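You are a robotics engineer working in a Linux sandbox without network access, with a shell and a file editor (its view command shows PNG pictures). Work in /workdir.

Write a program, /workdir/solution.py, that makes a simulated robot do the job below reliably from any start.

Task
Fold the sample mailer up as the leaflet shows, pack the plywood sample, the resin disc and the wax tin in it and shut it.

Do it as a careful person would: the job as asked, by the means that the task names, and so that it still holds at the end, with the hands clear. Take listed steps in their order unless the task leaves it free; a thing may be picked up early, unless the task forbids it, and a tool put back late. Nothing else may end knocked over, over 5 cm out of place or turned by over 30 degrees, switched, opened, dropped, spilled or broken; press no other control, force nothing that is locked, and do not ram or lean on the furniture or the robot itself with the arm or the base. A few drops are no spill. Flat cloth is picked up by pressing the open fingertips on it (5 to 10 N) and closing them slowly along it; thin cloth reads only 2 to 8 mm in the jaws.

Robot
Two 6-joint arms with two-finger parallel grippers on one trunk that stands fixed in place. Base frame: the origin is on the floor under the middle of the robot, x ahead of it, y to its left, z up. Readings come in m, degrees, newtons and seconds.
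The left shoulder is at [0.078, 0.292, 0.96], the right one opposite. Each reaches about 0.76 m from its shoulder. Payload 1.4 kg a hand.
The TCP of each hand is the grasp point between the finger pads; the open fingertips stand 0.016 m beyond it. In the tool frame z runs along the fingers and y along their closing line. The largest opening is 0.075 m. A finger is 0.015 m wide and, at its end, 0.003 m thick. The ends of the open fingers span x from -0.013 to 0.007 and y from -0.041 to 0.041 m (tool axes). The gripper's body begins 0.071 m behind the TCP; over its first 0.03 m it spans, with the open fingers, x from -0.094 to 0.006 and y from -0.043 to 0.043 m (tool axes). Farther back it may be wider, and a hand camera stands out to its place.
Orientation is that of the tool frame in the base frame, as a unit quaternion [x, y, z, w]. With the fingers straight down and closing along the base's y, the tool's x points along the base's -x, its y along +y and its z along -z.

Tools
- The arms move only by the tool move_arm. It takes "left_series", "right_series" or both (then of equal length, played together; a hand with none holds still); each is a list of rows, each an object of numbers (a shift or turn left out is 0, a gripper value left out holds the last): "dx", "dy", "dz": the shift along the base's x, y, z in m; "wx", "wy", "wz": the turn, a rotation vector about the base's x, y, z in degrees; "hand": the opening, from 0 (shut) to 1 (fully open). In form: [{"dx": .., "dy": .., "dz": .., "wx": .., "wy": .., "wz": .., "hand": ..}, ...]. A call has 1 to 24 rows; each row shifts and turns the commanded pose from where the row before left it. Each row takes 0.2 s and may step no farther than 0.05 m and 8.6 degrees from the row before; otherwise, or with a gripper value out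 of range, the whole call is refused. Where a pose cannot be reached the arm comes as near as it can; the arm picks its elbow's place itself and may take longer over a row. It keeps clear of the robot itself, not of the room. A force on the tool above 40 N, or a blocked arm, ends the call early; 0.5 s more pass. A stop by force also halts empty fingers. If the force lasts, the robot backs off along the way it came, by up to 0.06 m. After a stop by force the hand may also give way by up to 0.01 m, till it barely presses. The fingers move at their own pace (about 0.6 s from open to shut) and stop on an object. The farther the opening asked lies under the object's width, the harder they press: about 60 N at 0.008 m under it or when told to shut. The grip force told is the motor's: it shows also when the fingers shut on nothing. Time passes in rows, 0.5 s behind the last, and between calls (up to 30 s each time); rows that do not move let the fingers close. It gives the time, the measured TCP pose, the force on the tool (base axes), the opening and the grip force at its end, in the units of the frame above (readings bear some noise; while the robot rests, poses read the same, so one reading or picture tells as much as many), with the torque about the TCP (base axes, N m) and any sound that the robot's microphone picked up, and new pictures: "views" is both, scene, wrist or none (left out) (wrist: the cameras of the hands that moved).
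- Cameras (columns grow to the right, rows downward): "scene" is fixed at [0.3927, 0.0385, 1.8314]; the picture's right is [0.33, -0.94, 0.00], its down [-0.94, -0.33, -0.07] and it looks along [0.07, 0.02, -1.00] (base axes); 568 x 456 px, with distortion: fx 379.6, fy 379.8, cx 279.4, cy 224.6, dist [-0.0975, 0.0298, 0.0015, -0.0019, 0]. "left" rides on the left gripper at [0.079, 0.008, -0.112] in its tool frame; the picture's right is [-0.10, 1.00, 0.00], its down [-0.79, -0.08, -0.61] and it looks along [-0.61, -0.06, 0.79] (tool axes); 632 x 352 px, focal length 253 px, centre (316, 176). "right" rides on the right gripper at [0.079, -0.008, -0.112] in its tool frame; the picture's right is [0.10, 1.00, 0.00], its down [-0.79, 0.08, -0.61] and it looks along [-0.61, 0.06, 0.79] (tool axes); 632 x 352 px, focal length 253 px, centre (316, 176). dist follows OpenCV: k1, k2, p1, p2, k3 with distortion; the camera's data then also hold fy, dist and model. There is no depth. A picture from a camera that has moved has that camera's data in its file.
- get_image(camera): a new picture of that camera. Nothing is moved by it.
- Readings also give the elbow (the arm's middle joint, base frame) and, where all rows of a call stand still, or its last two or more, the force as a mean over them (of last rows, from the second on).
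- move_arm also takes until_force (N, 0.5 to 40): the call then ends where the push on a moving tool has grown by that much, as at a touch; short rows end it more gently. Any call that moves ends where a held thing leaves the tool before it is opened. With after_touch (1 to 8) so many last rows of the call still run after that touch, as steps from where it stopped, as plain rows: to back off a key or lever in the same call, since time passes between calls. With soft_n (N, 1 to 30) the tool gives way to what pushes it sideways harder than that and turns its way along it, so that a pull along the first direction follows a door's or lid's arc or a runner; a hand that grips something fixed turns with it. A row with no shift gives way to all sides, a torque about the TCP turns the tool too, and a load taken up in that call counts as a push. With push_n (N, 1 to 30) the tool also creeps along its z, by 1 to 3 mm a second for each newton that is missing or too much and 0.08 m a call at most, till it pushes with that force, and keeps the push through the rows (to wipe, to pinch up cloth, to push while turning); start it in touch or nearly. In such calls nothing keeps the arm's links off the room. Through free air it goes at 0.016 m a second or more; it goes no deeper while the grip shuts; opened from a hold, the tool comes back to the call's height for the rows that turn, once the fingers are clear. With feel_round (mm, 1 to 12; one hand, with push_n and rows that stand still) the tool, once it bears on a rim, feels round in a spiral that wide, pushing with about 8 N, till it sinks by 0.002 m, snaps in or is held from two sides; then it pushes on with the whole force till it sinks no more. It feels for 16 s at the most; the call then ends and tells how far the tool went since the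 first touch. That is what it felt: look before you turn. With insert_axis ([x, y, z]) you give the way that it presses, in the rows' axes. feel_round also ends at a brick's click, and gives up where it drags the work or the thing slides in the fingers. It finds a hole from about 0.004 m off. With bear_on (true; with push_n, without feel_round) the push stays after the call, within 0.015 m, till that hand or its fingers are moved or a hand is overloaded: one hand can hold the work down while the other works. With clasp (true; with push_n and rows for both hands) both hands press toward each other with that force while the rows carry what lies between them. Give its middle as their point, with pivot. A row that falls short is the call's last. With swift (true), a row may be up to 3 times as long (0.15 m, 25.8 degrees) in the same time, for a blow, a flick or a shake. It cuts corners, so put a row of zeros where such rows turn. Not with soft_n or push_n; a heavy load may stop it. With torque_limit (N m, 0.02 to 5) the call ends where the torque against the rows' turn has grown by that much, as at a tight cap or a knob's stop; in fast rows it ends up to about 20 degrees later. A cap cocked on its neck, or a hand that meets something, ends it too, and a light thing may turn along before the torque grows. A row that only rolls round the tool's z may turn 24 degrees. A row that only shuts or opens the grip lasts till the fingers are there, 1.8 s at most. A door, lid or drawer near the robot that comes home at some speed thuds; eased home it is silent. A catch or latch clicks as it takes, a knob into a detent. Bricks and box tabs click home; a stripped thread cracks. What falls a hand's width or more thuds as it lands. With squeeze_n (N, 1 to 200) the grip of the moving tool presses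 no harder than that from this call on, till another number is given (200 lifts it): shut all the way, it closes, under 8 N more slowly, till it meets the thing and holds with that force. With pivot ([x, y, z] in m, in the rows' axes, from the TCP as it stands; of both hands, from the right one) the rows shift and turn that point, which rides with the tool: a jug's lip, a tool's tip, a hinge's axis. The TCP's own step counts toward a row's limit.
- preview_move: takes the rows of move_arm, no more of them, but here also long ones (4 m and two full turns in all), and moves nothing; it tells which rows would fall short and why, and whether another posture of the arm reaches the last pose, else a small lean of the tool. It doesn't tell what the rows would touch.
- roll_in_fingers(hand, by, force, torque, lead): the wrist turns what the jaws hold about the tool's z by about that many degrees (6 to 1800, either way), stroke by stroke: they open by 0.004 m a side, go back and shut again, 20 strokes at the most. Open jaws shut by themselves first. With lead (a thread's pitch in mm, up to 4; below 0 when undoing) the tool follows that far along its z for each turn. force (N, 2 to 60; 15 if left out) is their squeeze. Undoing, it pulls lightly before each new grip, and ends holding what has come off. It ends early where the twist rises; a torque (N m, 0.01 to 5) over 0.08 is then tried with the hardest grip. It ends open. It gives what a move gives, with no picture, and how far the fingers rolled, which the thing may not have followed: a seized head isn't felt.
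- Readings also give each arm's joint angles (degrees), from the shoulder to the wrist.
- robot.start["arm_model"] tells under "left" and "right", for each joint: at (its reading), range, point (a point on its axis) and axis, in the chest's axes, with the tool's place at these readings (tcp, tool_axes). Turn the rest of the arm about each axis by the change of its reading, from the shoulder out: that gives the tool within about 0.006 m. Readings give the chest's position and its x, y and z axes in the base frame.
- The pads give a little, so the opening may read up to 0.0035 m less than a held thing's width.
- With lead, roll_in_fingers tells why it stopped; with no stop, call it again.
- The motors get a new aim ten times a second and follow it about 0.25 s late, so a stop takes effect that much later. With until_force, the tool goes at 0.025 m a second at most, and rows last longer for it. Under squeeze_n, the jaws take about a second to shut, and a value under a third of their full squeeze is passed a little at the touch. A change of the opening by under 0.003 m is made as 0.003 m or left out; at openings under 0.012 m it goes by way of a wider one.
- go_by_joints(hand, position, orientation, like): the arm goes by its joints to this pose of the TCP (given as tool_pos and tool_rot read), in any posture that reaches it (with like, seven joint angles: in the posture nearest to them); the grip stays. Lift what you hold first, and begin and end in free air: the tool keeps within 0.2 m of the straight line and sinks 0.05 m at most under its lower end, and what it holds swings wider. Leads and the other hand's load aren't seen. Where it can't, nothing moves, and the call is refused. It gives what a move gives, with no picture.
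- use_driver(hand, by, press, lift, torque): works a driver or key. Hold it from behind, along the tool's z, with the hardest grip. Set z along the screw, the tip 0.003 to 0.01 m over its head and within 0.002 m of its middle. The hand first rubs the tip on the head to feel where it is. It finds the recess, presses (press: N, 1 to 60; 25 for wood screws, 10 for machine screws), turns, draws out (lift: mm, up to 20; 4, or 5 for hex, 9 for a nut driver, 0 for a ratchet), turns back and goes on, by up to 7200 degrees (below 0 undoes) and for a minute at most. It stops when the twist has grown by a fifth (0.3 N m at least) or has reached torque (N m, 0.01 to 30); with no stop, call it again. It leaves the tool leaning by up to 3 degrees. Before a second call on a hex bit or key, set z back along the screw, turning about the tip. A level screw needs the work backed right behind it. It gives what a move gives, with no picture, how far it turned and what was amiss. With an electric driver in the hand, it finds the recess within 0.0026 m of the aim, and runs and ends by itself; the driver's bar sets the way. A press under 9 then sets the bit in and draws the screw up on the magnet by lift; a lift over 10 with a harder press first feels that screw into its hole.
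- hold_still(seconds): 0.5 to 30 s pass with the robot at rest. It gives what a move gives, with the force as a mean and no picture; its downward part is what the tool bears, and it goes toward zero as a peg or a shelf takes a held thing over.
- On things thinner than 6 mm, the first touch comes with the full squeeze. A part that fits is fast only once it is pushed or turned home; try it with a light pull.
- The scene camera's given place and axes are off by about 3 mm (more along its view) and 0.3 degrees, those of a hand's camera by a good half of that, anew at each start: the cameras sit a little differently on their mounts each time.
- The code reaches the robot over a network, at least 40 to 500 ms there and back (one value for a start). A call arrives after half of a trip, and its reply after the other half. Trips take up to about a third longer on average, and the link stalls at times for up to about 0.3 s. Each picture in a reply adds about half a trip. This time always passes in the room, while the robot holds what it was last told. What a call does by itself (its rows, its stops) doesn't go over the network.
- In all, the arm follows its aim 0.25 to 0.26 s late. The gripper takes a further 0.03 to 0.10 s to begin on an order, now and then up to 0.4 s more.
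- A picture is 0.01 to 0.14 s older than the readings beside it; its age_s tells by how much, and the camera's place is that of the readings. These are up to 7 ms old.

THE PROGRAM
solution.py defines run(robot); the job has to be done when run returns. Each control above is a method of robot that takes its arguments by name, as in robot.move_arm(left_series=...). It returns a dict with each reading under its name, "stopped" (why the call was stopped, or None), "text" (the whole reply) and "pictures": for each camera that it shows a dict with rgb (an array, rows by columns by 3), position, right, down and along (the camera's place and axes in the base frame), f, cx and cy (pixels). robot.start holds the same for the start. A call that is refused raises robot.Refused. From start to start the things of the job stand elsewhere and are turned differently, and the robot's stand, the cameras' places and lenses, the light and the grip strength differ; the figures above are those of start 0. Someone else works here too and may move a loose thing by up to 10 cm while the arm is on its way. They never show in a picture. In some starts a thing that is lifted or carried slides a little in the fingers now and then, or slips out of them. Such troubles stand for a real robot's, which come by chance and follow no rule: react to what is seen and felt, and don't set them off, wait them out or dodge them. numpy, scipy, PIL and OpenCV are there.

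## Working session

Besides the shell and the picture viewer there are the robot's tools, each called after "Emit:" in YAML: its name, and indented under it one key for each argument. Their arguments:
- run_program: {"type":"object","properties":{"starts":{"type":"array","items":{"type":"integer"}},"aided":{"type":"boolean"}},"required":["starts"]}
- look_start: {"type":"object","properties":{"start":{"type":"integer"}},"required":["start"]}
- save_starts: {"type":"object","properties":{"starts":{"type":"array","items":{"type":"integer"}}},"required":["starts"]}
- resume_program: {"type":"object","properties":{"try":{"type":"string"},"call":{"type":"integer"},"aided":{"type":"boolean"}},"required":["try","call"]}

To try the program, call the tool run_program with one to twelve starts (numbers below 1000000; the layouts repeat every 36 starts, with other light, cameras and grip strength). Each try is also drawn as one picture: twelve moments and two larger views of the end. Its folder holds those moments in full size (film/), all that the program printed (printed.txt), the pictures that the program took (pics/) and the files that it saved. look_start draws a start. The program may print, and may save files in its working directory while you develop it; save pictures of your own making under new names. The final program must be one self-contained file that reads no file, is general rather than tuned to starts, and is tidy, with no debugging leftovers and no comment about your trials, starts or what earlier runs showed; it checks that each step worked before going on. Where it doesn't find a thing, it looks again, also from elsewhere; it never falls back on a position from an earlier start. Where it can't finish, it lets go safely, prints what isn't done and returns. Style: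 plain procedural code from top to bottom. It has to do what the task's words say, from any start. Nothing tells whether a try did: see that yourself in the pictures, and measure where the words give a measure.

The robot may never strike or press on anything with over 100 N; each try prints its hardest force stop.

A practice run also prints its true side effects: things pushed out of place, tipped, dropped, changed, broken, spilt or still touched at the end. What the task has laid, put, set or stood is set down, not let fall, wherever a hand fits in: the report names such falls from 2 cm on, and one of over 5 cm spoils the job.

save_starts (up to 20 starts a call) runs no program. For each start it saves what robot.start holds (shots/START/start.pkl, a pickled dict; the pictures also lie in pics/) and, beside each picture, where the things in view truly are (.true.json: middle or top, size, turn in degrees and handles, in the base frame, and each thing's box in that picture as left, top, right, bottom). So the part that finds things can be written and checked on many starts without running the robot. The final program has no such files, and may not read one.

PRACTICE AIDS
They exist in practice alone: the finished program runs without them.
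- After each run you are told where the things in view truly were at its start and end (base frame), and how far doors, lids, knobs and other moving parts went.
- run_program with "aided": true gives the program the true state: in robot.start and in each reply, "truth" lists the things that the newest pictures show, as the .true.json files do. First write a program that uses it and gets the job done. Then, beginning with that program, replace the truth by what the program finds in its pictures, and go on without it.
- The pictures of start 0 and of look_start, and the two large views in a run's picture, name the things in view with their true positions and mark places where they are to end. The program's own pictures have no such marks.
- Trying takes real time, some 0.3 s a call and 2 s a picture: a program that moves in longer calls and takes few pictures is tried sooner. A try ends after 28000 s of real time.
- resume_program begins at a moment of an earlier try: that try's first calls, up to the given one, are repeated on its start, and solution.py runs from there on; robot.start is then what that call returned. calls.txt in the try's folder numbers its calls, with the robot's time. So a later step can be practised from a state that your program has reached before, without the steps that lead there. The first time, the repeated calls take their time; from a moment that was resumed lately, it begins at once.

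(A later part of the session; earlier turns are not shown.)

Emit:
run_program:
  starts: [1024,1025,1026,1027,1028,1029,1030,1031,1032,1033,1034,1035]

```text
start 1024: the program ran to its end; ended at 997 s after 881 calls; force stops 0; side effects: none; picture: runs/084_start1024/film.png
truly, at the start (base frame, m): sample mailer middle [0.34, 0.067, 0.741], turned 134.0 degrees; plywood sample middle [0.381, -0.15, 0.749], turned 10.0 degrees; sample mailer inside top [0.338, 0.064, 0.743], turned 134.0 degrees; resin disc middle [0.481, -0.192, 0.748], turned 172.0 degrees; wax tin middle [0.302, 0.326, 0.749], turned -68.0 degrees; sample mailer front wall middle [0.395, 0.119, 0.741], turned to 0.0 degrees (shut 90.0, open 0.0); sample mailer right front ear middle [0.314, 0.201, 0.741], turned to -0.0 degrees (shut 90.0, open 0.0); sample mailer right outer wall middle [0.252, 0.158, 0.741], turned to -0.0 degrees (shut 90.0, open 0.0); sample mailer right wall top middle [0.229, 0.182, 0.741], turned to -0.0 degrees (shut 90.0, open 0.0); sample mailer right inner wall middle [0.208, 0.204, 0.741], turned to 0.0 degrees (shut 90.0, open 0.0); sample mailer right back ear middle [0.207, 0.098, 0.741], turned to 0.0 degrees (shut 90.0, open 0.0); sample mailer back wall middle [0.286, 0.014, 0.741], turned to -0.0 degrees (shut 90.0, open 0.0); sample mailer left front ear middle [0.473, 0.035, 0.741], turned to -0.0 degrees (shut 90.0, open 0.0); sample mailer left lid wing middle [0.308, -0.114, 0.741], turned to 0.0 degrees (shut 90.0, open 0.0); sample mailer lid middle [0.233, -0.037, 0.741], turned to -0.0 degrees (shut 90.0, open 0.0); sample mailer tuck flap middle [0.182, -0.086, 0.741], turned to -0.0 degrees (shut 90.0, open 0.0)
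truly, at the end (base frame, m): sample mailer right wall top middle [0.409, -0.098, 0.799], turned to 94.6 degrees (shut 90.0, open 0.0); sample mailer left wall top middle [0.412, 0.092, 0.799], turned to 92.3 degrees (shut 90.0, open 0.0); sample mailer right outer wall middle [0.409, -0.101, 0.771], turned to 89.5 degrees (shut 90.0, open 0.0); sample mailer left outer wall middle [0.412, 0.096, 0.771], turned to 89.5 degrees (shut 90.0, open 0.0); sample mailer right inner wall middle [0.409, -0.094, 0.771], turned to 84.7 degrees (shut 90.0, open 0.0); sample mailer left inner wall middle [0.412, 0.089, 0.771], turned to 87.0 degrees (shut 90.0, open 0.0); sample mailer left lid wing middle [0.414, 0.083, 0.777], turned to 93.3 degrees (shut 90.0, open 0.0); sample mailer lid middle [0.411, -0.003, 0.798], turned to 91.2 degrees (shut 90.0, open 0.0); sample mailer front wall middle [0.364, -0.002, 0.77], turned to 89.1 degrees (shut 90.0, open 0.0)
truly, parts that move: sample mailer front wall turns from 90 (shut) to 0 (open) degrees: 0 at the start, -0.1 to 138.7 on the way, 89.1 at the end; sample mailer right front ear turns from 90 (shut) to 0 (open) degrees: -0 at the start, -8.2 to 157.9 on the way, 89.4 at the end; sample mailer right outer wall turns from 90 (shut) to 0 (open) degrees: -0 at the start, -0.2 to 90.4 on the way, 89.5 at the end; sample mailer right wall top turns from 90 (shut) to 0 (open) degrees: -0 at the start, -0 to 99.3 on the way, 94.6 at the end; sample mailer right inner wall turns from 90 (shut) to 0 (open) degrees: 0 at the start, -1.8 to 112 on the way, 84.7 at the end; sample mailer right back ear turns from 90 (shut) to 0 (open) degrees: 0 at the start, -5.3 to 149.9 on the way, 89.4 at the end; sample mailer back wall turns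 from 90 (shut) to 0 (open) degrees: -0 at the start, -0.3 to 107.3 on the way, 91.3 at the end; sample mailer left front ear turns from 90 (shut) to 0 (open) degrees: -0 at the start, -8.2 to 158.6 on the way, 89.4 at the end
The mailer is folded, packed and shut.

start 1025: the program ran to its end; ended at 1243 s after 900 calls; force stops 0; side effects: none; picture: runs/084_start1025/film.png
truly, at the start (base frame, m): sample mailer middle [0.541, 0.167, 0.741], turned 113.0 degrees; plywood sample middle [0.544, -0.222, 0.749], turned 151.0 degrees; sample mailer inside top [0.537, 0.165, 0.743], turned 113.0 degrees; resin disc middle [0.579, -0.127, 0.748], turned 147.0 degrees; wax tin middle [0.481, 0.421, 0.749], turned -179.0 degrees; sample mailer right lid wing middle [0.361, 0.209, 0.741], turned to 0.0 degrees (shut 90.0, open 0.0); sample mailer lid middle [0.403, 0.109, 0.741], turned to -0.0 degrees (shut 90.0, open 0.0); sample mailer right back ear middle [0.428, 0.244, 0.741], turned to 0.0 degrees (shut 90.0, open 0.0); sample mailer tuck flap middle [0.338, 0.082, 0.741], turned to -0.0 degrees (shut 90.0, open 0.0); sample mailer back wall middle [0.471, 0.138, 0.741], turned to -0.0 degrees (shut 90.0, open 0.0); sample mailer right outer wall middle [0.492, 0.284, 0.741], turned to -0.0 degrees (shut 90.0, open 0.0); sample mailer right wall top middle [0.479, 0.314, 0.741], turned to -0.0 degrees (shut 90.0, open 0.0); sample mailer left lid wing middle [0.444, 0.01, 0.741], turned to 0.0 degrees (shut 90.0, open 0.0); sample mailer right inner wall middle [0.467, 0.343, 0.741], turned to -0.0 degrees (shut 90.0, open 0.0); sample mailer left back ear middle [0.516, 0.032, 0.741], turned to 0.0 degrees (shut 90.0, open 0.0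); sample mailer right front ear middle [0.565, 0.301, 0.741], turned to -0.0 degrees (shut 90.0, open 0.0)
truly, at the end (base frame, m): sample mailer left wall top middle [0.425, 0.115, 0.799], turned to 94.3 degrees (shut 90.0, open 0.0); sample mailer left outer wall middle [0.425, 0.119, 0.771], turned to 89.5 degrees (shut 90.0, open 0.0); sample mailer left inner wall middle [0.425, 0.112, 0.771], turned to 85.0 degrees (shut 90.0, open 0.0); sample mailer left lid wing middle [0.426, 0.107, 0.777], turned to 91.3 degrees (shut 90.0, open 0.0); sample mailer right wall top middle [0.414, -0.075, 0.799], turned to 94.4 degrees (shut 90.0, open 0.0); sample mailer right outer wall middle [0.414, -0.078, 0.771], turned to 89.5 degrees (shut 90.0, open 0.0); sample mailer right inner wall middle [0.414, -0.071, 0.771], turned to 84.9 degrees (shut 90.0, open 0.0); sample mailer front wall middle [0.373, 0.023, 0.77], turned to 89.1 degrees (shut 90.0, open 0.0); sample mailer lid middle [0.42, 0.02, 0.797], turned to 91.4 degrees (shut 90.0, open 0.0); sample mailer back wall middle [0.465, 0.018, 0.771], turned to 91.3 degrees (shut 90.0, open 0.0)
truly, parts that move: sample mailer right lid wing turns from 90 (shut) to 0 (open) degrees: 0 at the start, -0.9 to 166.2 on the way, 96.4 at the end; sample mailer lid turns from 90 (shut) to 0 (open) degrees: -0 at the start, -11 to 91.5 on the way, 91.4 at the end; sample mailer right back ear turns from 90 (shut) to 0 (open) degrees: 0 at the start, -5.1 to 153.3 on the way, 89.4 at the end; sample mailer tuck flap turns from 90 (shut) to 0 (open) degrees: -0 at the start, -1.5 to 137.9 on the way, 88.2 at the end; sample mailer back wall turns from 90 (shut) to 0 (open) degrees: -0 at the start, -0.4 to 91.4 on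 the way, 91.3 at the end; sample mailer right outer wall turns from 90 (shut) to 0 (open) degrees: -0 at the start, -0.2 to 90.4 on the way, 89.5 at the end; sample mailer right wall top turns from 90 (shut) to 0 (open) degrees: -0 at the start, -0.1 to 103.2 on the way, 94.4 at the end; sample mailer left lid wing turns from 90 (shut) to 0 (open) degrees: 0 at the start, 0 to 161.9 on the way, 91.3 at the end
The mailer is folded, packed and shut.

start 1026: the program ran to its end; ended at 914 s after 782 calls; force stops 0; side effects: none; picture: runs/084_start1026/film.png
truly, at the start (base frame, m): sample mailer middle [0.422, 0.082, 0.741], turned -45.0 degrees; plywood sample middle [0.304, -0.176, 0.749], turned -133.0 degrees; sample mailer inside top [0.425, 0.085, 0.743], turned -45.0 degrees; resin disc middle [0.402, -0.172, 0.748], turned -59.0 degrees; wax tin middle [0.31, 0.343, 0.749], turned 15.0 degrees; sample mailer left wall top middle [0.308, 0.195, 0.741], turned to -0.0 degrees (shut 90.0, open 0.0); sample mailer left inner wall middle [0.286, 0.217, 0.741], turned to -0.0 degrees (shut 90.0, open 0.0); sample mailer left outer wall middle [0.331, 0.172, 0.741], turned to -0.0 degrees (shut 90.0, open 0.0); sample mailer left back ear middle [0.392, 0.216, 0.741], turned to 0.0 degrees (shut 90.0, open 0.0); sample mailer left front ear middle [0.288, 0.111, 0.741], turned to -0.0 degrees (shut 90.0, open 0.0); sample mailer left lid wing middle [0.45, 0.264, 0.741], turned to 0.0 degrees (shut 90.0, open 0.0); sample mailer back wall middle [0.475, 0.136, 0.741], turned to -0.0 degrees (shut 90.0, open 0.0); sample mailer front wall middle [0.369, 0.029, 0.741], turned to 0.0 degrees (shut 90.0, open 0.0); sample mailer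 lid middle [0.527, 0.189, 0.741], turned to -0.0 degrees (shut 90.0, open 0.0); sample mailer right front ear middle [0.452, -0.051, 0.741], turned to -0.0 degrees (shut 90.0, open 0.0); sample mailer tuck flap middle [0.577, 0.239, 0.741], turned to -0.0 degrees (shut 90.0, open 0.0)
truly, at the end (base frame, m): sample mailer left wall top middle [0.426, 0.118, 0.799], turned to 94.4 degrees (shut 90.0, open 0.0); sample mailer left outer wall middle [0.426, 0.121, 0.771], turned to 89.5 degrees (shut 90.0, open 0.0); sample mailer right wall top middle [0.427, -0.073, 0.799], turned to 94.8 degrees (shut 90.0, open 0.0); sample mailer left inner wall middle [0.426, 0.114, 0.771], turned to 84.9 degrees (shut 90.0, open 0.0); sample mailer left lid wing middle [0.428, 0.108, 0.777], turned to 93.0 degrees (shut 90.0, open 0.0); sample mailer right outer wall middle [0.427, -0.076, 0.771], turned to 89.5 degrees (shut 90.0, open 0.0); sample mailer right inner wall middle [0.427, -0.069, 0.771], turned to 84.5 degrees (shut 90.0, open 0.0); sample mailer right lid wing middle [0.429, -0.063, 0.777], turned to 94.2 degrees (shut 90.0, open 0.0); sample mailer front wall middle [0.38, 0.022, 0.77], turned to 89.1 degrees (shut 90.0, open 0.0); sample mailer lid middle [0.427, 0.022, 0.798], turned to 91.2 degrees (shut 90.0, open 0.0)
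truly, parts that move: sample mailer left wall top turns from 90 (shut) to 0 (open) degrees: -0 at the start, -0.1 to 149.3 on the way, 94.4 at the end; sample mailer left inner wall turns from 90 (shut) to 0 (open) degrees: -0 at the start, -0.7 to 112.1 on the way, 84.9 at the end; sample mailer left outer wall turns from 90 (shut) to 0 (open) degrees: -0 at the start, -0.1 to 90.4 on the way, 89.5 at the end; sample mailer left back ear turns from 90 (shut) to 0 (open) degrees: 0 at the start, -1 to 147.7 on the way, 89.4 at the end; sample mailer left front ear turns from 90 (shut) to 0 (open) degrees: -0 at the start, -15.8 to 159 on the way, 89.4 at the end; sample mailer left lid wing turns from 90 (shut) to 0 (open) degrees: 0 at the start, 0 to 161.8 on the way, 93 at the end; sample mailer back wall turns from 90 (shut) to 0 (open) degrees: -0 at the start, -0.5 to 91.4 on the way, 91.3 at the end; sample mailer front wall turns from 90 (shut) to 0 (open) degrees: 0 at the start, 0 to 142.1 on the way, 89.1 at the end
The mailer is folded, packed and shut.

start 1027: the program ran to its end; ended at 997 s after 777 calls; force stops 0; side effects: none; picture: runs/084_start1027/film.png
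truly, at the start (base frame, m): sample mailer middle [0.374, 0.014, 0.741], turned -62.0 degrees; plywood sample middle [0.359, -0.232, 0.749], turned -110.0 degrees; sample mailer inside top [0.377, 0.016, 0.743], turned -62.0 degrees; resin disc middle [0.596, -0.117, 0.748], turned 12.0 degrees; wax tin middle [0.599, 0.298, 0.749], turned 83.0 degrees; sample mailer right front ear middle [0.362, -0.122, 0.741], turned to -0.0 degrees (shut 90.0, open 0.0); sample mailer front wall middle [0.307, -0.021, 0.741], turned to 0.0 degrees (shut 90.0, open 0.0); sample mailer right outer wall middle [0.433, -0.099, 0.741], turned to -0.0 degrees (shut 90.0, open 0.0); sample mailer right wall top middle [0.448, -0.127, 0.741], turned to -0.0 degrees (shut 90.0, open 0.0); sample mailer right inner wall middle [0.463, -0.155, 0.741], turned to -0.0 degrees (shut 90.0, open 0.0); sample mailer left outer wall middle [0.315, 0.127, 0.741], turned to -0.0 degrees (shut 90.0, open 0.0); sample mailer left wall top middle [0.299, 0.156, 0.741], turned to -0.0 degrees (shut 90.0, open 0.0); sample mailer left inner wall middle [0.285, 0.183, 0.741], turned to -0.0 degrees (shut 90.0, open 0.0); sample mailer left front ear middle [0.255, 0.081, 0.741], turned to -0.0 degrees (shut 90.0, open 0.0); sample mailer left back ear middle [0.386, 0.15, 0.741], turned to 0.0 degrees (shut 90.0, open 0.0); sample mailer right back ear middle [0.493, -0.053, 0.741], turned to 0.0 degrees (shut 90.0, open 0.0)
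truly, at the end (base frame, m): sample mailer left wall top middle [0.444, 0.1, 0.799], turned to 94.6 degrees (shut 90.0, open 0.0); sample mailer left outer wall middle [0.445, 0.104, 0.771], turned to 89.5 degrees (shut 90.0, open 0.0); sample mailer right wall top middle [0.427, -0.089, 0.799], turned to 94.4 degrees (shut 90.0, open 0.0); sample mailer left inner wall middle [0.444, 0.096, 0.771], turned to 84.6 degrees (shut 90.0, open 0.0); sample mailer left lid wing middle [0.445, 0.091, 0.777], turned to 93.9 degrees (shut 90.0, open 0.0); sample mailer right outer wall middle [0.427, -0.093, 0.771], turned to 89.5 degrees (shut 90.0, open 0.0); sample mailer right inner wall middle [0.428, -0.086, 0.771], turned to 84.9 degrees (shut 90.0, open 0.0); sample mailer right lid wing middle [0.43, -0.08, 0.776], turned to 94.6 degrees (shut 90.0, open 0.0); sample mailer front wall middle [0.389, 0.01, 0.77], turned to 89.1 degrees (shut 90.0, open 0.0); sample mailer lid middle [0.436, 0.005, 0.797], turned to 91.5 degrees (shut 90.0, open 0.0)
truly, parts that move: sample mailer right front ear turns from 90 (shut) to 0 (open) degrees: -0 at the start, -15.7 to 161.3 on the way, 89.4 at the end; sample mailer front wall turns from 90 (shut) to 0 (open) degrees: 0 at the start, 0 to 142.1 on the way, 89.1 at the end; sample mailer right outer wall turns from 90 (shut) to 0 (open) degrees: -0 at the start, -0.2 to 90.4 on the way, 89.5 at the end; sample mailer right wall top turns from 90 (shut) to 0 (open) degrees: -0 at the start, -0 to 150.9 on the way, 94.4 at the end; sample mailer right inner wall turns from 90 (shut) to 0 (open) degrees: -0 at the start, -0.8 to 111.7 on the way, 84.9 at the end; sample mailer left outer wall turns from 90 (shut) to 0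 (open) degrees: -0 at the start, -0.1 to 90.4 on the way, 89.5 at the end; sample mailer left wall top turns from 90 (shut) to 0 (open) degrees: -0 at the start, -0.1 to 154.5 on the way, 94.6 at the end; sample mailer left inner wall turns from 90 (shut) to 0 (open) degrees: -0 at the start, -0.9 to 112.4 on the way, 84.6 at the end
The mailer is folded, packed and shut.

start 1028: the program ran to its end; ended at 912 s after 782 calls; force stops 0; side effects: none; picture: runs/084_start1028/film.png
truly, at the start (base frame, m): sample mailer middle [0.457, 0.09, 0.741], turned -173.0 degrees; plywood sample middle [0.303, -0.169, 0.749], turned -94.0 degrees; sample mailer inside top [0.458, 0.086, 0.743], turned -173.0 degrees; resin disc middle [0.253, -0.094, 0.748], turned 69.0 degrees; wax tin middle [0.316, 0.389, 0.749], turned 103.0 degrees; sample mailer right lid wing middle [0.369, -0.072, 0.741], turned to 0.0 degrees (shut 90.0, open 0.0); sample mailer right back ear middle [0.353, 0.002, 0.741], turned to 0.0 degrees (shut 90.0, open 0.0); sample mailer right wall top middle [0.299, 0.07, 0.741], turned to -0.0 degrees (shut 90.0, open 0.0); sample mailer right outer wall middle [0.331, 0.074, 0.741], turned to -0.0 degrees (shut 90.0, open 0.0); sample mailer right inner wall middle [0.268, 0.066, 0.741], turned to -0.0 degrees (shut 90.0, open 0.0); sample mailer lid middle [0.476, -0.058, 0.741], turned to -0.0 degrees (shut 90.0, open 0.0); sample mailer right front ear middle [0.334, 0.149, 0.741], turned to -0.0 degrees (shut 90.0, open 0.0); sample mailer back wall middle [0.467, 0.015, 0.741], turned to -0.0 degrees (shut 90.0, open 0.0); sample mailer tuck flap middle [0.485, -0.128, 0.741], turned to -0.0 degrees (shut 90.0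, open 0.0); sample mailer front wall middle [0.448, 0.165, 0.741], turned to 0.0 degrees (shut 90.0, open 0.0); sample mailer left lid wing middle [0.583, -0.044, 0.741], turned to 0.0 degrees (shut 90.0, open 0.0)
truly, at the end (base frame, m): sample mailer left wall top middle [0.436, 0.101, 0.799], turned to 94.2 degrees (shut 90.0, open 0.0); sample mailer right wall top middle [0.409, -0.088, 0.799], turned to 94.3 degrees (shut 90.0, open 0.0); sample mailer left outer wall middle [0.436, 0.104, 0.771], turned to 89.5 degrees (shut 90.0, open 0.0); sample mailer right outer wall middle [0.409, -0.091, 0.771], turned to 89.5 degrees (shut 90.0, open 0.0); sample mailer right inner wall middle [0.41, -0.084, 0.771], turned to 85.0 degrees (shut 90.0, open 0.0); sample mailer left lid wing middle [0.436, 0.091, 0.777], turned to 94.2 degrees (shut 90.0, open 0.0); sample mailer front wall middle [0.376, 0.013, 0.77], turned to 89.1 degrees (shut 90.0, open 0.0); sample mailer lid middle [0.423, 0.006, 0.797], turned to 91.5 degrees (shut 90.0, open 0.0)
truly, parts that move: sample mailer right lid wing turns from 90 (shut) to 0 (open) degrees: 0 at the start, -0.9 to 164.1 on the way, 94.5 at the end; sample mailer right back ear turns from 90 (shut) to 0 (open) degrees: 0 at the start, -5.2 to 154 on the way, 89.4 at the end; sample mailer right wall top turns from 90 (shut) to 0 (open) degrees: -0 at the start, -0.1 to 153.1 on the way, 94.3 at the end; sample mailer right outer wall turns from 90 (shut) to 0 (open) degrees: -0 at the start, -0.2 to 90.4 on the way, 89.5 at the end; sample mailer right inner wall turns from 90 (shut) to 0 (open) degrees: -0 at the start, -0 to 111.4 on the way, 85 at the end; sample mailer lid turns from 90 (shut) to 0 (open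) degrees: -0 at the start, -13.1 to 91.5 on the way, 91.5 at the end; sample mailer right front ear turns from 90 (shut) to 0 (open) degrees: -0 at the start, -13.7 to 161 on the way, 89.4 at the end; sample mailer back wall turns from 90 (shut) to 0 (open) degrees: -0 at the start, -0.3 to 106.5 on the way, 91.3 at the end
The mailer is folded, packed and shut.

start 1029: the program ran to its end; ended at 1142 s after 859 calls; force stops 0; side effects: none; picture: runs/084_start1029/film.png
truly, at the start (base frame, m): sample mailer middle [0.375, 0.156, 0.741], turned 88.0 degrees; plywood sample middle [0.468, -0.105, 0.749], turned -156.0 degrees; sample mailer inside top [0.371, 0.156, 0.743], turned 88.0 degrees; resin disc middle [0.535, -0.206, 0.748], turned 93.0 degrees; wax tin middle [0.272, 0.456, 0.749], turned 145.0 degrees; sample mailer right back ear middle [0.305, 0.273, 0.741], turned to 0.0 degrees (shut 90.0, open 0.0); sample mailer right outer wall middle [0.379, 0.283, 0.741], turned to -0.0 degrees (shut 90.0, open 0.0); sample mailer back wall middle [0.299, 0.158, 0.741], turned to -0.0 degrees (shut 90.0, open 0.0); sample mailer right lid wing middle [0.23, 0.269, 0.741], turned to 0.0 degrees (shut 90.0, open 0.0); sample mailer right wall top middle [0.38, 0.315, 0.741], turned to -0.0 degrees (shut 90.0, open 0.0); sample mailer lid middle [0.226, 0.161, 0.741], turned to -0.0 degrees (shut 90.0, open 0.0); sample mailer right inner wall middle [0.381, 0.347, 0.741], turned to -0.0 degrees (shut 90.0, open 0.0); sample mailer right front ear middle [0.453, 0.268, 0.741], turned to -0.0 degrees (shut 90.0, open 0.0); sample mailer front wall middle [0.45, 0.153, 0.741], turned to 0.0 degrees (shut 90.0, open 0.0); sample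 mailer tuck flap middle [0.155, 0.163, 0.741], turned to -0.0 degrees (shut 90.0, open 0.0); sample mailer left back ear middle [0.297, 0.043, 0.741], turned to 0.0 degrees (shut 90.0, open 0.0)
truly, at the end (base frame, m): sample mailer left wall top middle [0.419, 0.105, 0.799], turned to 94.5 degrees (shut 90.0, open 0.0); sample mailer left outer wall middle [0.42, 0.108, 0.771], turned to 89.5 degrees (shut 90.0, open 0.0); sample mailer left lid wing middle [0.42, 0.095, 0.777], turned to 93.9 degrees (shut 90.0, open 0.0); sample mailer right wall top middle [0.392, -0.083, 0.799], turned to 94.5 degrees (shut 90.0, open 0.0); sample mailer right outer wall middle [0.392, -0.087, 0.771], turned to 89.5 degrees (shut 90.0, open 0.0); sample mailer right inner wall middle [0.393, -0.08, 0.771], turned to 84.8 degrees (shut 90.0, open 0.0); sample mailer front wall middle [0.359, 0.018, 0.77], turned to 89.1 degrees (shut 90.0, open 0.0); sample mailer lid middle [0.406, 0.011, 0.797], turned to 91.5 degrees (shut 90.0, open 0.0); sample mailer back wall middle [0.451, 0.004, 0.771], turned to 91.3 degrees (shut 90.0, open 0.0)
truly, parts that move: sample mailer right back ear turns from 90 (shut) to 0 (open) degrees: 0 at the start, -5.2 to 150.2 on the way, 89.4 at the end; sample mailer right outer wall turns from 90 (shut) to 0 (open) degrees: -0 at the start, -0.2 to 90.4 on the way, 89.5 at the end; sample mailer back wall turns from 90 (shut) to 0 (open) degrees: -0 at the start, -0.4 to 106.5 on the way, 91.3 at the end; sample mailer right lid wing turns from 90 (shut) to 0 (open) degrees: 0 at the start, -0.9 to 164 on the way, 94.8 at the end; sample mailer right wall top turns from 90 (shut) to 0 (open) degrees: -0 at the start, -0.4 to 104.4 on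 the way, 94.5 at the end; sample mailer lid turns from 90 (shut) to 0 (open) degrees: -0 at the start, -13.4 to 91.5 on the way, 91.5 at the end; sample mailer right inner wall turns from 90 (shut) to 0 (open) degrees: -0 at the start, -3 to 112 on the way, 84.8 at the end; sample mailer right front ear turns from 90 (shut) to 0 (open) degrees: -0 at the start, -12.9 to 162.6 on the way, 89.4 at the end
The mailer is folded, packed and shut.

start 1030: the program ran to its end; ended at 916 s after 781 calls; force stops 0; side effects: none; picture: runs/084_start1030/film.png
truly, at the start (base frame, m): sample mailer middle [0.457, 0.131, 0.741], turned -131.0 degrees; plywood sample middle [0.496, -0.246, 0.749], turned -80.0 degrees; sample mailer inside top [0.461, 0.129, 0.743], turned -131.0 degrees; resin disc middle [0.603, -0.153, 0.748], turned 88.0 degrees; wax tin middle [0.393, 0.393, 0.749], turned -55.0 degrees; sample mailer right front ear middle [0.327, 0.092, 0.741], turned to -0.0 degrees (shut 90.0, open 0.0); sample mailer front wall middle [0.4, 0.18, 0.741], turned to 0.0 degrees (shut 90.0, open 0.0); sample mailer right outer wall middle [0.375, 0.034, 0.741], turned to -0.0 degrees (shut 90.0, open 0.0); sample mailer right wall top middle [0.354, 0.01, 0.741], turned to -0.0 degrees (shut 90.0, open 0.0); sample mailer right inner wall middle [0.333, -0.014, 0.741], turned to -0.0 degrees (shut 90.0, open 0.0); sample mailer left front ear middle [0.476, 0.267, 0.741], turned to -0.0 degrees (shut 90.0, open 0.0); sample mailer right back ear middle [0.439, -0.004, 0.741], turned to 0.0 degrees (shut 90.0, open 0.0); sample mailer back wall middle [0.515, 0.082, 0.741], turned to -0.0 degrees (shut 90.0, open 0.0); sample mailer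 left outer wall middle [0.54, 0.228, 0.741], turned to -0.0 degrees (shut 90.0, open 0.0); sample mailer left wall top middle [0.561, 0.253, 0.741], turned to -0.0 degrees (shut 90.0, open 0.0); sample mailer left back ear middle [0.588, 0.171, 0.741], turned to 0.0 degrees (shut 90.0, open 0.0)
truly, at the end (base frame, m): sample mailer left wall top middle [0.434, 0.117, 0.799], turned to 94.3 degrees (shut 90.0, open 0.0); sample mailer left outer wall middle [0.434, 0.12, 0.771], turned to 89.5 degrees (shut 90.0, open 0.0); sample mailer left inner wall middle [0.433, 0.113, 0.771], turned to 85.0 degrees (shut 90.0, open 0.0); sample mailer left lid wing middle [0.434, 0.108, 0.777], turned to 93.4 degrees (shut 90.0, open 0.0); sample mailer right wall top middle [0.412, -0.072, 0.799], turned to 94.8 degrees (shut 90.0, open 0.0); sample mailer right outer wall middle [0.411, -0.075, 0.771], turned to 89.5 degrees (shut 90.0, open 0.0); sample mailer right inner wall middle [0.412, -0.068, 0.771], turned to 84.4 degrees (shut 90.0, open 0.0); sample mailer front wall middle [0.376, 0.028, 0.77], turned to 89.1 degrees (shut 90.0, open 0.0); sample mailer lid middle [0.423, 0.023, 0.797], turned to 91.5 degrees (shut 90.0, open 0.0); sample mailer back wall middle [0.468, 0.017, 0.771], turned to 91.3 degrees (shut 90.0, open 0.0)
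truly, parts that move: sample mailer right front ear turns from 90 (shut) to 0 (open) degrees: -0 at the start, -14.4 to 165.2 on the way, 89.4 at the end; sample mailer front wall turns from 90 (shut) to 0 (open) degrees: 0 at the start, 0 to 141.7 on the way, 89.1 at the end; sample mailer right outer wall turns from 90 (shut) to 0 (open) degrees: -0 at the start, -0.2 to 90.4 on the way, 89.5 at the end; sample mailer right wall top turns from 90 (shut) to 0 (open) degrees: -0 at the start, -0.1 to 99.8 on the way, 94.8 at the end; sample mailer right inner wall turns from 90 (shut) to 0 (open) degrees: -0 at the start, -1.6 to 108 on the way, 84.4 at the end; sample mailer left front ear turns from 90 (shut) to 0 (open) degrees: -0 at the start, -14.4 to 161.1 on the way, 89.4 at the end; sample mailer right back ear turns from 90 (shut) to 0 (open) degrees: 0 at the start, -5.1 to 150.6 on the way, 89.4 at the end; sample mailer back wall turns from 90 (shut) to 0 (open) degrees: -0 at the start, -0.2 to 91.4 on the way, 91.3 at the end
The mailer is folded, packed and shut.

start 1031: the program ran to its end; ended at 896 s after 758 calls; force stops 0; side effects: none; picture: runs/084_start1031/film.png
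truly, at the start (base frame, m): sample mailer middle [0.416, 0.091, 0.741], turned -86.0 degrees; plywood sample middle [0.376, -0.173, 0.749], turned 48.0 degrees; sample mailer inside top [0.42, 0.092, 0.743], turned -86.0 degrees; resin disc middle [0.436, -0.302, 0.748], turned 101.0 degrees; wax tin middle [0.25, 0.316, 0.749], turned 78.0 degrees; sample mailer front wall middle [0.341, 0.086, 0.741], turned to 0.0 degrees (shut 90.0, open 0.0); sample mailer right front ear middle [0.35, -0.028, 0.741], turned to -0.0 degrees (shut 90.0, open 0.0); sample mailer left front ear middle [0.335, 0.201, 0.741], turned to -0.0 degrees (shut 90.0, open 0.0); sample mailer right inner wall middle [0.429, -0.1, 0.741], turned to -0.0 degrees (shut 90.0, open 0.0); sample mailer right wall top middle [0.427, -0.068, 0.741], turned to -0.0 degrees (shut 90.0, open 0.0); sample mailer right outer wall middle [0.425, -0.036, 0.741], turned to -0.0 degrees (shut 90.0, open 0.0); sample mailer left outer wall middle [0.408, 0.219, 0.741], turned to -0.0 degrees (shut 90.0, open 0.0); sample mailer left wall top middle [0.406, 0.251, 0.741], turned to -0.0 degrees (shut 90.0, open 0.0); sample mailer back wall middle [0.492, 0.096, 0.741], turned to -0.0 degrees (shut 90.0, open 0.0); sample mailer left inner wall middle [0.404, 0.282, 0.741], turned to -0.0 degrees (shut 90.0, open 0.0); sample mailer left back ear middle [0.483, 0.211, 0.741], turned to 0.0 degrees (shut 90.0, open 0.0)
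truly, at the end (base frame, m): sample mailer left wall top middle [0.422, 0.113, 0.799], turned to 94.4 degrees (shut 90.0, open 0.0); sample mailer left outer wall middle [0.422, 0.116, 0.771], turned to 89.5 degrees (shut 90.0, open 0.0); sample mailer left lid wing middle [0.423, 0.103, 0.777], turned to 93.6 degrees (shut 90.0, open 0.0); sample mailer right wall top middle [0.408, -0.077, 0.799], turned to 94.5 degrees (shut 90.0, open 0.0); sample mailer right outer wall middle [0.407, -0.08, 0.771], turned to 89.5 degrees (shut 90.0, open 0.0); sample mailer right inner wall middle [0.408, -0.073, 0.771], turned to 84.8 degrees (shut 90.0, open 0.0); sample mailer front wall middle [0.368, 0.022, 0.77], turned to 89.1 degrees (shut 90.0, open 0.0); sample mailer lid middle [0.415, 0.018, 0.797], turned to 91.5 degrees (shut 90.0, open 0.0); sample mailer back wall middle [0.461, 0.014, 0.771], turned to 91.3 degrees (shut 90.0, open 0.0)
truly, parts that move: sample mailer front wall turns from 90 (shut) to 0 (open) degrees: 0 at the start, 0 to 140.7 on the way, 89.1 at the end; sample mailer right front ear turns from 90 (shut) to 0 (open) degrees: -0 at the start, -12.4 to 163.1 on the way, 89.4 at the end; sample mailer left front ear turns from 90 (shut) to 0 (open) degrees: -0 at the start, -12.4 to 156.8 on the way, 89.4 at the end; sample mailer right inner wall turns from 90 (shut) to 0 (open) degrees: -0 at the start, -0.9 to 111.8 on the way, 84.8 at the end; sample mailer right wall top turns from 90 (shut) to 0 (open) degrees: -0 at the start, -0 to 155.3 on the way, 94.5 at the end; sample mailer right outer wall turns from 90 (shut) to 0 (open) degrees: -0 at the start, -0.2 to 90.4 on the way, 89.5 at the end; sample mailer left outer wall turns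 from 90 (shut) to 0 (open) degrees: -0 at the start, -0.1 to 90.4 on the way, 89.5 at the end; sample mailer left wall top turns from 90 (shut) to 0 (open) degrees: -0 at the start, -0 to 152.1 on the way, 94.4 at the end
The mailer is folded, packed and shut.

start 1032: the program ran to its end; ended at 1161 s after 776 calls; force stops 0; side effects: none; picture: runs/084_start1032/film.png
truly, at the start (base frame, m): sample mailer middle [0.365, 0.074, 0.741], turned -101.0 degrees; plywood sample middle [0.468, -0.169, 0.749], turned 126.0 degrees; sample mailer inside top [0.369, 0.073, 0.743], turned -101.0 degrees; resin disc middle [0.562, -0.133, 0.748], turned 36.0 degrees; wax tin middle [0.417, 0.428, 0.749], turned 79.0 degrees; sample mailer left front ear middle [0.315, 0.201, 0.741], turned to -0.0 degrees (shut 90.0, open 0.0); sample mailer front wall middle [0.291, 0.089, 0.741], turned to 0.0 degrees (shut 90.0, open 0.0); sample mailer left outer wall middle [0.39, 0.199, 0.741], turned to -0.0 degrees (shut 90.0, open 0.0); sample mailer left wall top middle [0.396, 0.231, 0.741], turned to -0.0 degrees (shut 90.0, open 0.0); sample mailer left inner wall middle [0.402, 0.262, 0.741], turned to -0.0 degrees (shut 90.0, open 0.0); sample mailer left back ear middle [0.46, 0.173, 0.741], turned to 0.0 degrees (shut 90.0, open 0.0); sample mailer back wall middle [0.439, 0.059, 0.741], turned to -0.0 degrees (shut 90.0, open 0.0); sample mailer right front ear middle [0.27, -0.024, 0.741], turned to -0.0 degrees (shut 90.0, open 0.0); sample mailer right outer wall middle [0.34, -0.051, 0.741], turned to -0.0 degrees (shut 90.0, open 0.0); sample mailer right back ear middle [0.415, -0.053, 0.741], turned to 0.0 degrees (shut 90.0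, open 0.0); sample mailer right wall top middle [0.334, -0.083, 0.741], turned to -0.0 degrees (shut 90.0, open 0.0)
truly, at the end (base frame, m): sample mailer left wall top middle [0.427, 0.104, 0.799], turned to 94.6 degrees (shut 90.0, open 0.0); sample mailer left outer wall middle [0.427, 0.107, 0.771], turned to 89.5 degrees (shut 90.0, open 0.0); sample mailer right wall top middle [0.423, -0.087, 0.799], turned to 94.4 degrees (shut 90.0, open 0.0); sample mailer left lid wing middle [0.429, 0.094, 0.777], turned to 94.7 degrees (shut 90.0, open 0.0); sample mailer right outer wall middle [0.423, -0.09, 0.771], turned to 89.5 degrees (shut 90.0, open 0.0); sample mailer right inner wall middle [0.423, -0.083, 0.771], turned to 84.9 degrees (shut 90.0, open 0.0); sample mailer front wall middle [0.378, 0.01, 0.77], turned to 89.1 degrees (shut 90.0, open 0.0); sample mailer lid middle [0.425, 0.009, 0.797], turned to 91.4 degrees (shut 90.0, open 0.0)
truly, parts that move: sample mailer left front ear turns from 90 (shut) to 0 (open) degrees: -0 at the start, -17.7 to 154.9 on the way, 89.4 at the end; sample mailer front wall turns from 90 (shut) to 0 (open) degrees: 0 at the start, -0.1 to 142.7 on the way, 89.1 at the end; sample mailer left outer wall turns from 90 (shut) to 0 (open) degrees: -0 at the start, -0.1 to 90.3 on the way, 89.5 at the end; sample mailer left wall top turns from 90 (shut) to 0 (open) degrees: -0 at the start, -0 to 154.2 on the way, 94.6 at the end; sample mailer left inner wall turns from 90 (shut) to 0 (open) degrees: -0 at the start, -1.9 to 112.5 on the way, 84.7 at the end; sample mailer left back ear turns from 90 (shut) to 0 (open) degrees: 0 at the start, -1 to 147.9 on the way, 89.4 at the end; sample mailer back wall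 turns from 90 (shut) to 0 (open) degrees: -0 at the start, -0.3 to 91.4 on the way, 91.3 at the end; sample mailer right front ear turns from 90 (shut) to 0 (open) degrees: -0 at the start, -17.7 to 164.7 on the way, 89.4 at the end
The mailer is folded, packed and shut.

start 1033: the program ran to its end; ended at 870 s after 777 calls; force stops 1, the hardest at 40 N; side effects: none; picture: runs/084_start1033/film.png
truly, at the start (base frame, m): sample mailer middle [0.485, 0.085, 0.741], turned -124.0 degrees; plywood sample middle [0.451, -0.179, 0.749], turned 22.0 degrees; sample mailer inside top [0.489, 0.082, 0.743], turned -124.0 degrees; resin disc middle [0.324, -0.281, 0.748], turned -64.0 degrees; wax tin middle [0.37, 0.357, 0.749], turned -28.0 degrees; sample mailer right inner wall middle [0.378, -0.074, 0.741], turned to -0.0 degrees (shut 90.0, open 0.0); sample mailer front wall middle [0.423, 0.127, 0.741], turned to 0.0 degrees (shut 90.0, open 0.0); sample mailer right wall top middle [0.396, -0.048, 0.741], turned to -0.0 degrees (shut 90.0, open 0.0); sample mailer right outer wall middle [0.414, -0.021, 0.741], turned to -0.0 degrees (shut 90.0, open 0.0); sample mailer left front ear middle [0.489, 0.221, 0.741], turned to -0.0 degrees (shut 90.0, open 0.0); sample mailer right front ear middle [0.36, 0.031, 0.741], turned to -0.0 degrees (shut 90.0, open 0.0); sample mailer right back ear middle [0.482, -0.052, 0.741], turned to 0.0 degrees (shut 90.0, open 0.0); sample mailer left outer wall middle [0.557, 0.19, 0.741], turned to -0.0 degrees (shut 90.0, open 0.0); sample mailer left wall top middle [0.575, 0.217, 0.741], turned to -0.0 degrees (shut 90.0, open 0.0); sample mailer right lid wing middle [0.548, -0.088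, 0.741], turned to 0.0 degrees (shut 90.0, open 0.0); sample mailer left inner wall middle [0.593, 0.243, 0.741], turned to -0.0 degrees (shut 90.0, open 0.0)
truly, at the end (base frame, m): sample mailer middle [0.405, 0.007, 0.741], turned -92.0 degrees; sample mailer left wall top middle [0.408, 0.103, 0.799], turned to 94.5 degrees (shut 90.0, open 0.0); sample mailer left outer wall middle [0.408, 0.106, 0.771], turned to 89.5 degrees (shut 90.0, open 0.0); sample mailer right wall top middle [0.402, -0.088, 0.799], turned to 94.4 degrees (shut 90.0, open 0.0); sample mailer left inner wall middle [0.408, 0.099, 0.771], turned to 84.8 degrees (shut 90.0, open 0.0); sample mailer left lid wing middle [0.409, 0.094, 0.776], turned to 92.2 degrees (shut 90.0, open 0.0); sample mailer right outer wall middle [0.402, -0.091, 0.771], turned to 89.5 degrees (shut 90.0, open 0.0); sample mailer right inner wall middle [0.402, -0.084, 0.771], turned to 84.8 degrees (shut 90.0, open 0.0); sample mailer lid middle [0.405, 0.007, 0.797], turned to 91.5 degrees (shut 90.0, open 0.0); sample mailer front wall middle [0.358, 0.009, 0.77], turned to 89.1 degrees (shut 90.0, open 0.0); sample mailer back wall middle [0.451, 0.006, 0.771], turned to 91.3 degrees (shut 90.0, open 0.0)
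truly, parts that move: sample mailer right inner wall turns from 90 (shut) to 0 (open) degrees: -0 at the start, -2.8 to 111.6 on the way, 84.8 at the end; sample mailer front wall turns from 90 (shut) to 0 (open) degrees: 0 at the start, 0 to 140.3 on the way, 89.1 at the end; sample mailer right wall top turns from 90 (shut) to 0 (open) degrees: -0 at the start, -0 to 99.5 on the way, 94.4 at the end; sample mailer right outer wall turns from 90 (shut) to 0 (open) degrees: -0 at the start, -0.2 to 90.4 on the way, 89.5 at the end; sample mailer left front ear turns from 90 (shut) to 0 (open) degrees: -0 at the start, -11.4 to 161.6 on the way, 89.4 at the end; sample mailer right front ear turns from 90 (shut) to 0 (open) degrees: -0 at the start, -11.4 to 165.4 on the way, 89.4 at the end; sample mailer right back ear turns from 90 (shut) to 0 (open) degrees: 0 at the start, -5 to 152.4 on the way, 89.4 at the end; sample mailer left outer wall turns from 90 (shut) to 0 (open) degrees: -0 at the start, -0.1 to 90.4 on the way, 89.5 at the end
The mailer is folded, packed and shut.

start 1034: the program ran to its end; ended at 856 s after 757 calls; force stops 0; side effects: none; picture: runs/084_start1034/film.png
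truly, at the start (base frame, m): sample mailer middle [0.431, 0.157, 0.741], turned -117.0 degrees; plywood sample middle [0.293, -0.169, 0.749], turned -174.0 degrees; sample mailer inside top [0.435, 0.155, 0.743], turned -117.0 degrees; resin disc middle [0.413, -0.153, 0.748], turned 113.0 degrees; wax tin middle [0.345, 0.452, 0.749], turned 158.0 degrees; sample mailer right inner wall middle [0.345, -0.014, 0.741], turned to -0.0 degrees (shut 90.0, open 0.0); sample mailer front wall middle [0.364, 0.19, 0.741], turned to 0.0 degrees (shut 90.0, open 0.0); sample mailer right wall top middle [0.359, 0.014, 0.741], turned to -0.0 degrees (shut 90.0, open 0.0); sample mailer left front ear middle [0.416, 0.293, 0.741], turned to -0.0 degrees (shut 90.0, open 0.0); sample mailer right outer wall middle [0.374, 0.043, 0.741], turned to -0.0 degrees (shut 90.0, open 0.0); sample mailer right front ear middle [0.313, 0.087, 0.741], turned to -0.0 degrees (shut 90.0, open 0.0); sample mailer left outer wall middle [0.488, 0.271, 0.741], turned to -0.0 degrees (shut 90.0, open 0.0); sample mailer right back ear middle [0.446, 0.021, 0.741], turned to 0.0 degrees (shut 90.0, open 0.0); sample mailer left wall top middle [0.503, 0.3, 0.741], turned to -0.0 degrees (shut 90.0, open 0.0); sample mailer back wall middle [0.499, 0.123, 0.741], turned to -0.0 degrees (shut 90.0, open 0.0); sample mailer left inner wall middle [0.517, 0.328, 0.741], turned to -0.0 degrees (shut 90.0, open 0.0)
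truly, at the end (base frame, m): sample mailer left wall top middle [0.442, 0.104, 0.799], turned to 94.6 degrees (shut 90.0, open 0.0); sample mailer right wall top middle [0.425, -0.086, 0.799], turned to 94.5 degrees (shut 90.0, open 0.0); sample mailer left outer wall middle [0.442, 0.107, 0.771], turned to 89.5 degrees (shut 90.0, open 0.0); sample mailer right outer wall middle [0.425, -0.089, 0.771], turned to 89.5 degrees (shut 90.0, open 0.0); sample mailer left inner wall middle [0.442, 0.1, 0.771], turned to 84.6 degrees (shut 90.0, open 0.0); sample mailer left lid wing middle [0.443, 0.094, 0.777], turned to 93.5 degrees (shut 90.0, open 0.0); sample mailer right inner wall middle [0.425, -0.082, 0.771], turned to 84.7 degrees (shut 90.0, open 0.0); sample mailer front wall middle [0.387, 0.013, 0.77], turned to 89.1 degrees (shut 90.0, open 0.0); sample mailer lid middle [0.434, 0.009, 0.797], turned to 91.5 degrees (shut 90.0, open 0.0)
truly, parts that move: sample mailer right inner wall turns from 90 (shut) to 0 (open) degrees: -0 at the start, -0.9 to 111.9 on the way, 84.7 at the end; sample mailer front wall turns from 90 (shut) to 0 (open) degrees: 0 at the start, 0 to 141.3 on the way, 89.1 at the end; sample mailer right wall top turns from 90 (shut) to 0 (open) degrees: -0 at the start, -0 to 155.1 on the way, 94.5 at the end; sample mailer left front ear turns from 90 (shut) to 0 (open) degrees: -0 at the start, -13.5 to 162.8 on the way, 89.4 at the end; sample mailer right outer wall turns from 90 (shut) to 0 (open) degrees: -0 at the start, -0.2 to 90.4 on the way, 89.5 at the end; sample mailer right front ear turns from 90 (shut) to 0 (open) degrees: -0 at the start, -13.5 to 164.5 on the way, 89.4 at the end; sample mailer left outer wall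 turns from 90 (shut) to 0 (open) degrees: -0 at the start, -0.1 to 90.5 on the way, 89.5 at the end; sample mailer right back ear turns from 90 (shut) to 0 (open) degrees: 0 at the start, -5.4 to 155.5 on the way, 89.4 at the end
The mailer is folded, packed and shut.

start 1035: the program ran to its end; ended at 1182 s after 845 calls; force stops 0; side effects: none; picture: runs/084_start1035/film.png
truly, at the start (base frame, m): sample mailer middle [0.358, 0.069, 0.741], turned 104.0 degrees; plywood sample middle [0.393, -0.27, 0.749], turned -3.0 degrees; sample mailer inside top [0.354, 0.068, 0.743], turned 104.0 degrees; resin disc middle [0.278, -0.392, 0.748], turned -107.0 degrees; wax tin middle [0.223, 0.306, 0.749], turned -46.0 degrees; sample mailer right back ear middle [0.258, 0.163, 0.741], turned to 0.0 degrees (shut 90.0, open 0.0); sample mailer right outer wall middle [0.327, 0.193, 0.741], turned to -0.0 degrees (shut 90.0, open 0.0); sample mailer back wall middle [0.284, 0.051, 0.741], turned to -0.0 degrees (shut 90.0, open 0.0); sample mailer right wall top middle [0.319, 0.224, 0.741], turned to -0.0 degrees (shut 90.0, open 0.0); sample mailer right front ear middle [0.402, 0.199, 0.741], turned to -0.0 degrees (shut 90.0, open 0.0); sample mailer front wall middle [0.431, 0.087, 0.741], turned to 0.0 degrees (shut 90.0, open 0.0); sample mailer right lid wing middle [0.187, 0.138, 0.741], turned to 0.0 degrees (shut 90.0, open 0.0); sample mailer right inner wall middle [0.312, 0.255, 0.741], turned to 0.0 degrees (shut 90.0, open 0.0); sample mailer lid middle [0.213, 0.033, 0.741], turned to -0.0 degrees (shut 90.0, open 0.0); sample mailer left back ear middle [0.314, -0.06, 0.741], turned to 0.0 degrees (shut 90.0, open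 0.0); sample mailer left lid wing middle [0.239, -0.071, 0.741], turned to 0.0 degrees (shut 90.0, open 0.0)
truly, at the end (base frame, m): sample mailer right wall top middle [0.423, -0.105, 0.799], turned to 94.4 degrees (shut 90.0, open 0.0); sample mailer right outer wall middle [0.423, -0.109, 0.771], turned to 89.5 degrees (shut 90.0, open 0.0); sample mailer right inner wall middle [0.423, -0.102, 0.771], turned to 84.9 degrees (shut 90.0, open 0.0); sample mailer right lid wing middle [0.425, -0.096, 0.777], turned to 94.5 degrees (shut 90.0, open 0.0); sample mailer left wall top middle [0.435, 0.085, 0.799], turned to 94.3 degrees (shut 90.0, open 0.0); sample mailer left outer wall middle [0.435, 0.088, 0.771], turned to 89.5 degrees (shut 90.0, open 0.0); sample mailer left inner wall middle [0.435, 0.081, 0.771], turned to 85.0 degrees (shut 90.0, open 0.0); sample mailer left lid wing middle [0.436, 0.075, 0.777], turned to 93.4 degrees (shut 90.0, open 0.0); sample mailer lid middle [0.429, -0.01, 0.797], turned to 91.3 degrees (shut 90.0, open 0.0); sample mailer front wall middle [0.382, -0.007, 0.77], turned to 89.1 degrees (shut 90.0, open 0.0); sample mailer back wall middle [0.475, -0.013, 0.771], turned to 91.3 degrees (shut 90.0, open 0.0)
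truly, parts that move: sample mailer right back ear turns from 90 (shut) to 0 (open) degrees: 0 at the start, -5.1 to 154 on the way, 89.4 at the end; sample mailer right outer wall turns from 90 (shut) to 0 (open) degrees: -0 at the start, -0.2 to 90.4 on the way, 89.5 at the end; sample mailer back wall turns from 90 (shut) to 0 (open) degrees: -0 at the start, -0.1 to 91.4 on the way, 91.3 at the end; sample mailer right wall top turns from 90 (shut) to 0 (open) degrees: -0 at the start, -0.1 to 100.4 on the way, 94.4 at the end; sample mailer right front ear turns from 90 (shut) to 0 (open) degrees: -0 at the start, -16.6 to 165.6 on the way, 89.4 at the end; sample mailer front wall turns from 90 (shut) to 0 (open) degrees: 0 at the start, -0.1 to 142.3 on the way, 89.1 at the end; sample mailer right lid wing turns from 90 (shut) to 0 (open) degrees: 0 at the start, -1.3 to 163.5 on the way, 94.5 at the end; sample mailer right inner wall turns from 90 (shut) to 0 (open) degrees: 0 at the start, -1 to 112.1 on the way, 84.9 at the end
The mailer is folded, packed and shut.
```

```bash
cd /workdir && python3 inbox.py 084; cmp solution.py runs/084_start1033/solution.py && echo same; cat runs/084_start1033/printed.txt; cat inbox.py
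```

```text
same
The mailer is folded, packed and shut.
# inbox.py RUN : for each try of a run, the wrist picture that looks into the box after the last sample, and the last wrist picture
import sys,glob,json,numpy as np,re
from PIL import Image,ImageDraw
ds=sorted(glob.glob(f'runs/{sys.argv[1]}_start*'),key=lambda d:int(d.split('start')[1]))
tiles=[]
for d in ds:
    js=sorted(glob.glob(d+'/pics/*_left.json'),key=lambda f:int(f.split('/')[-1].split('_')[0]))
    ns=[int(f.split('/')[-1].split('_')[0]) for f in js]
    pairs=[k for k in range(1,len(ns)) if ns[k]==ns[k-1]+1 and json.load(open(js[k]))['position']==json.load(open(js[k-1]))['position'] or ns[k]==ns[k-1]+1]
    if not pairs: continue
    k=pairs[-1]
    a=Image.open(js[k][:-4]+'png').crop((116,0,516,300)).resize((240,180),Image.LANCZOS); b=Image.open(js[-1][:-4]+'png').resize((323,180),Image.LANCZOS)
    t=Image.new('RGB',(563,180)); t.paste(a,(0,0)); t.paste(b,(240,0)); ImageDraw.Draw(t).text((2,2),d.split('start')[1]+f' #{ns[k]}',fill=(255,255,0)); tiles.append(t)
M=Image.new('RGB',(563*3,180*((len(tiles)+2)//3)))
for i,t in enumerate(tiles): M.paste(t,(i%3*563,i//3*180))
M.save('v/a.png')
```

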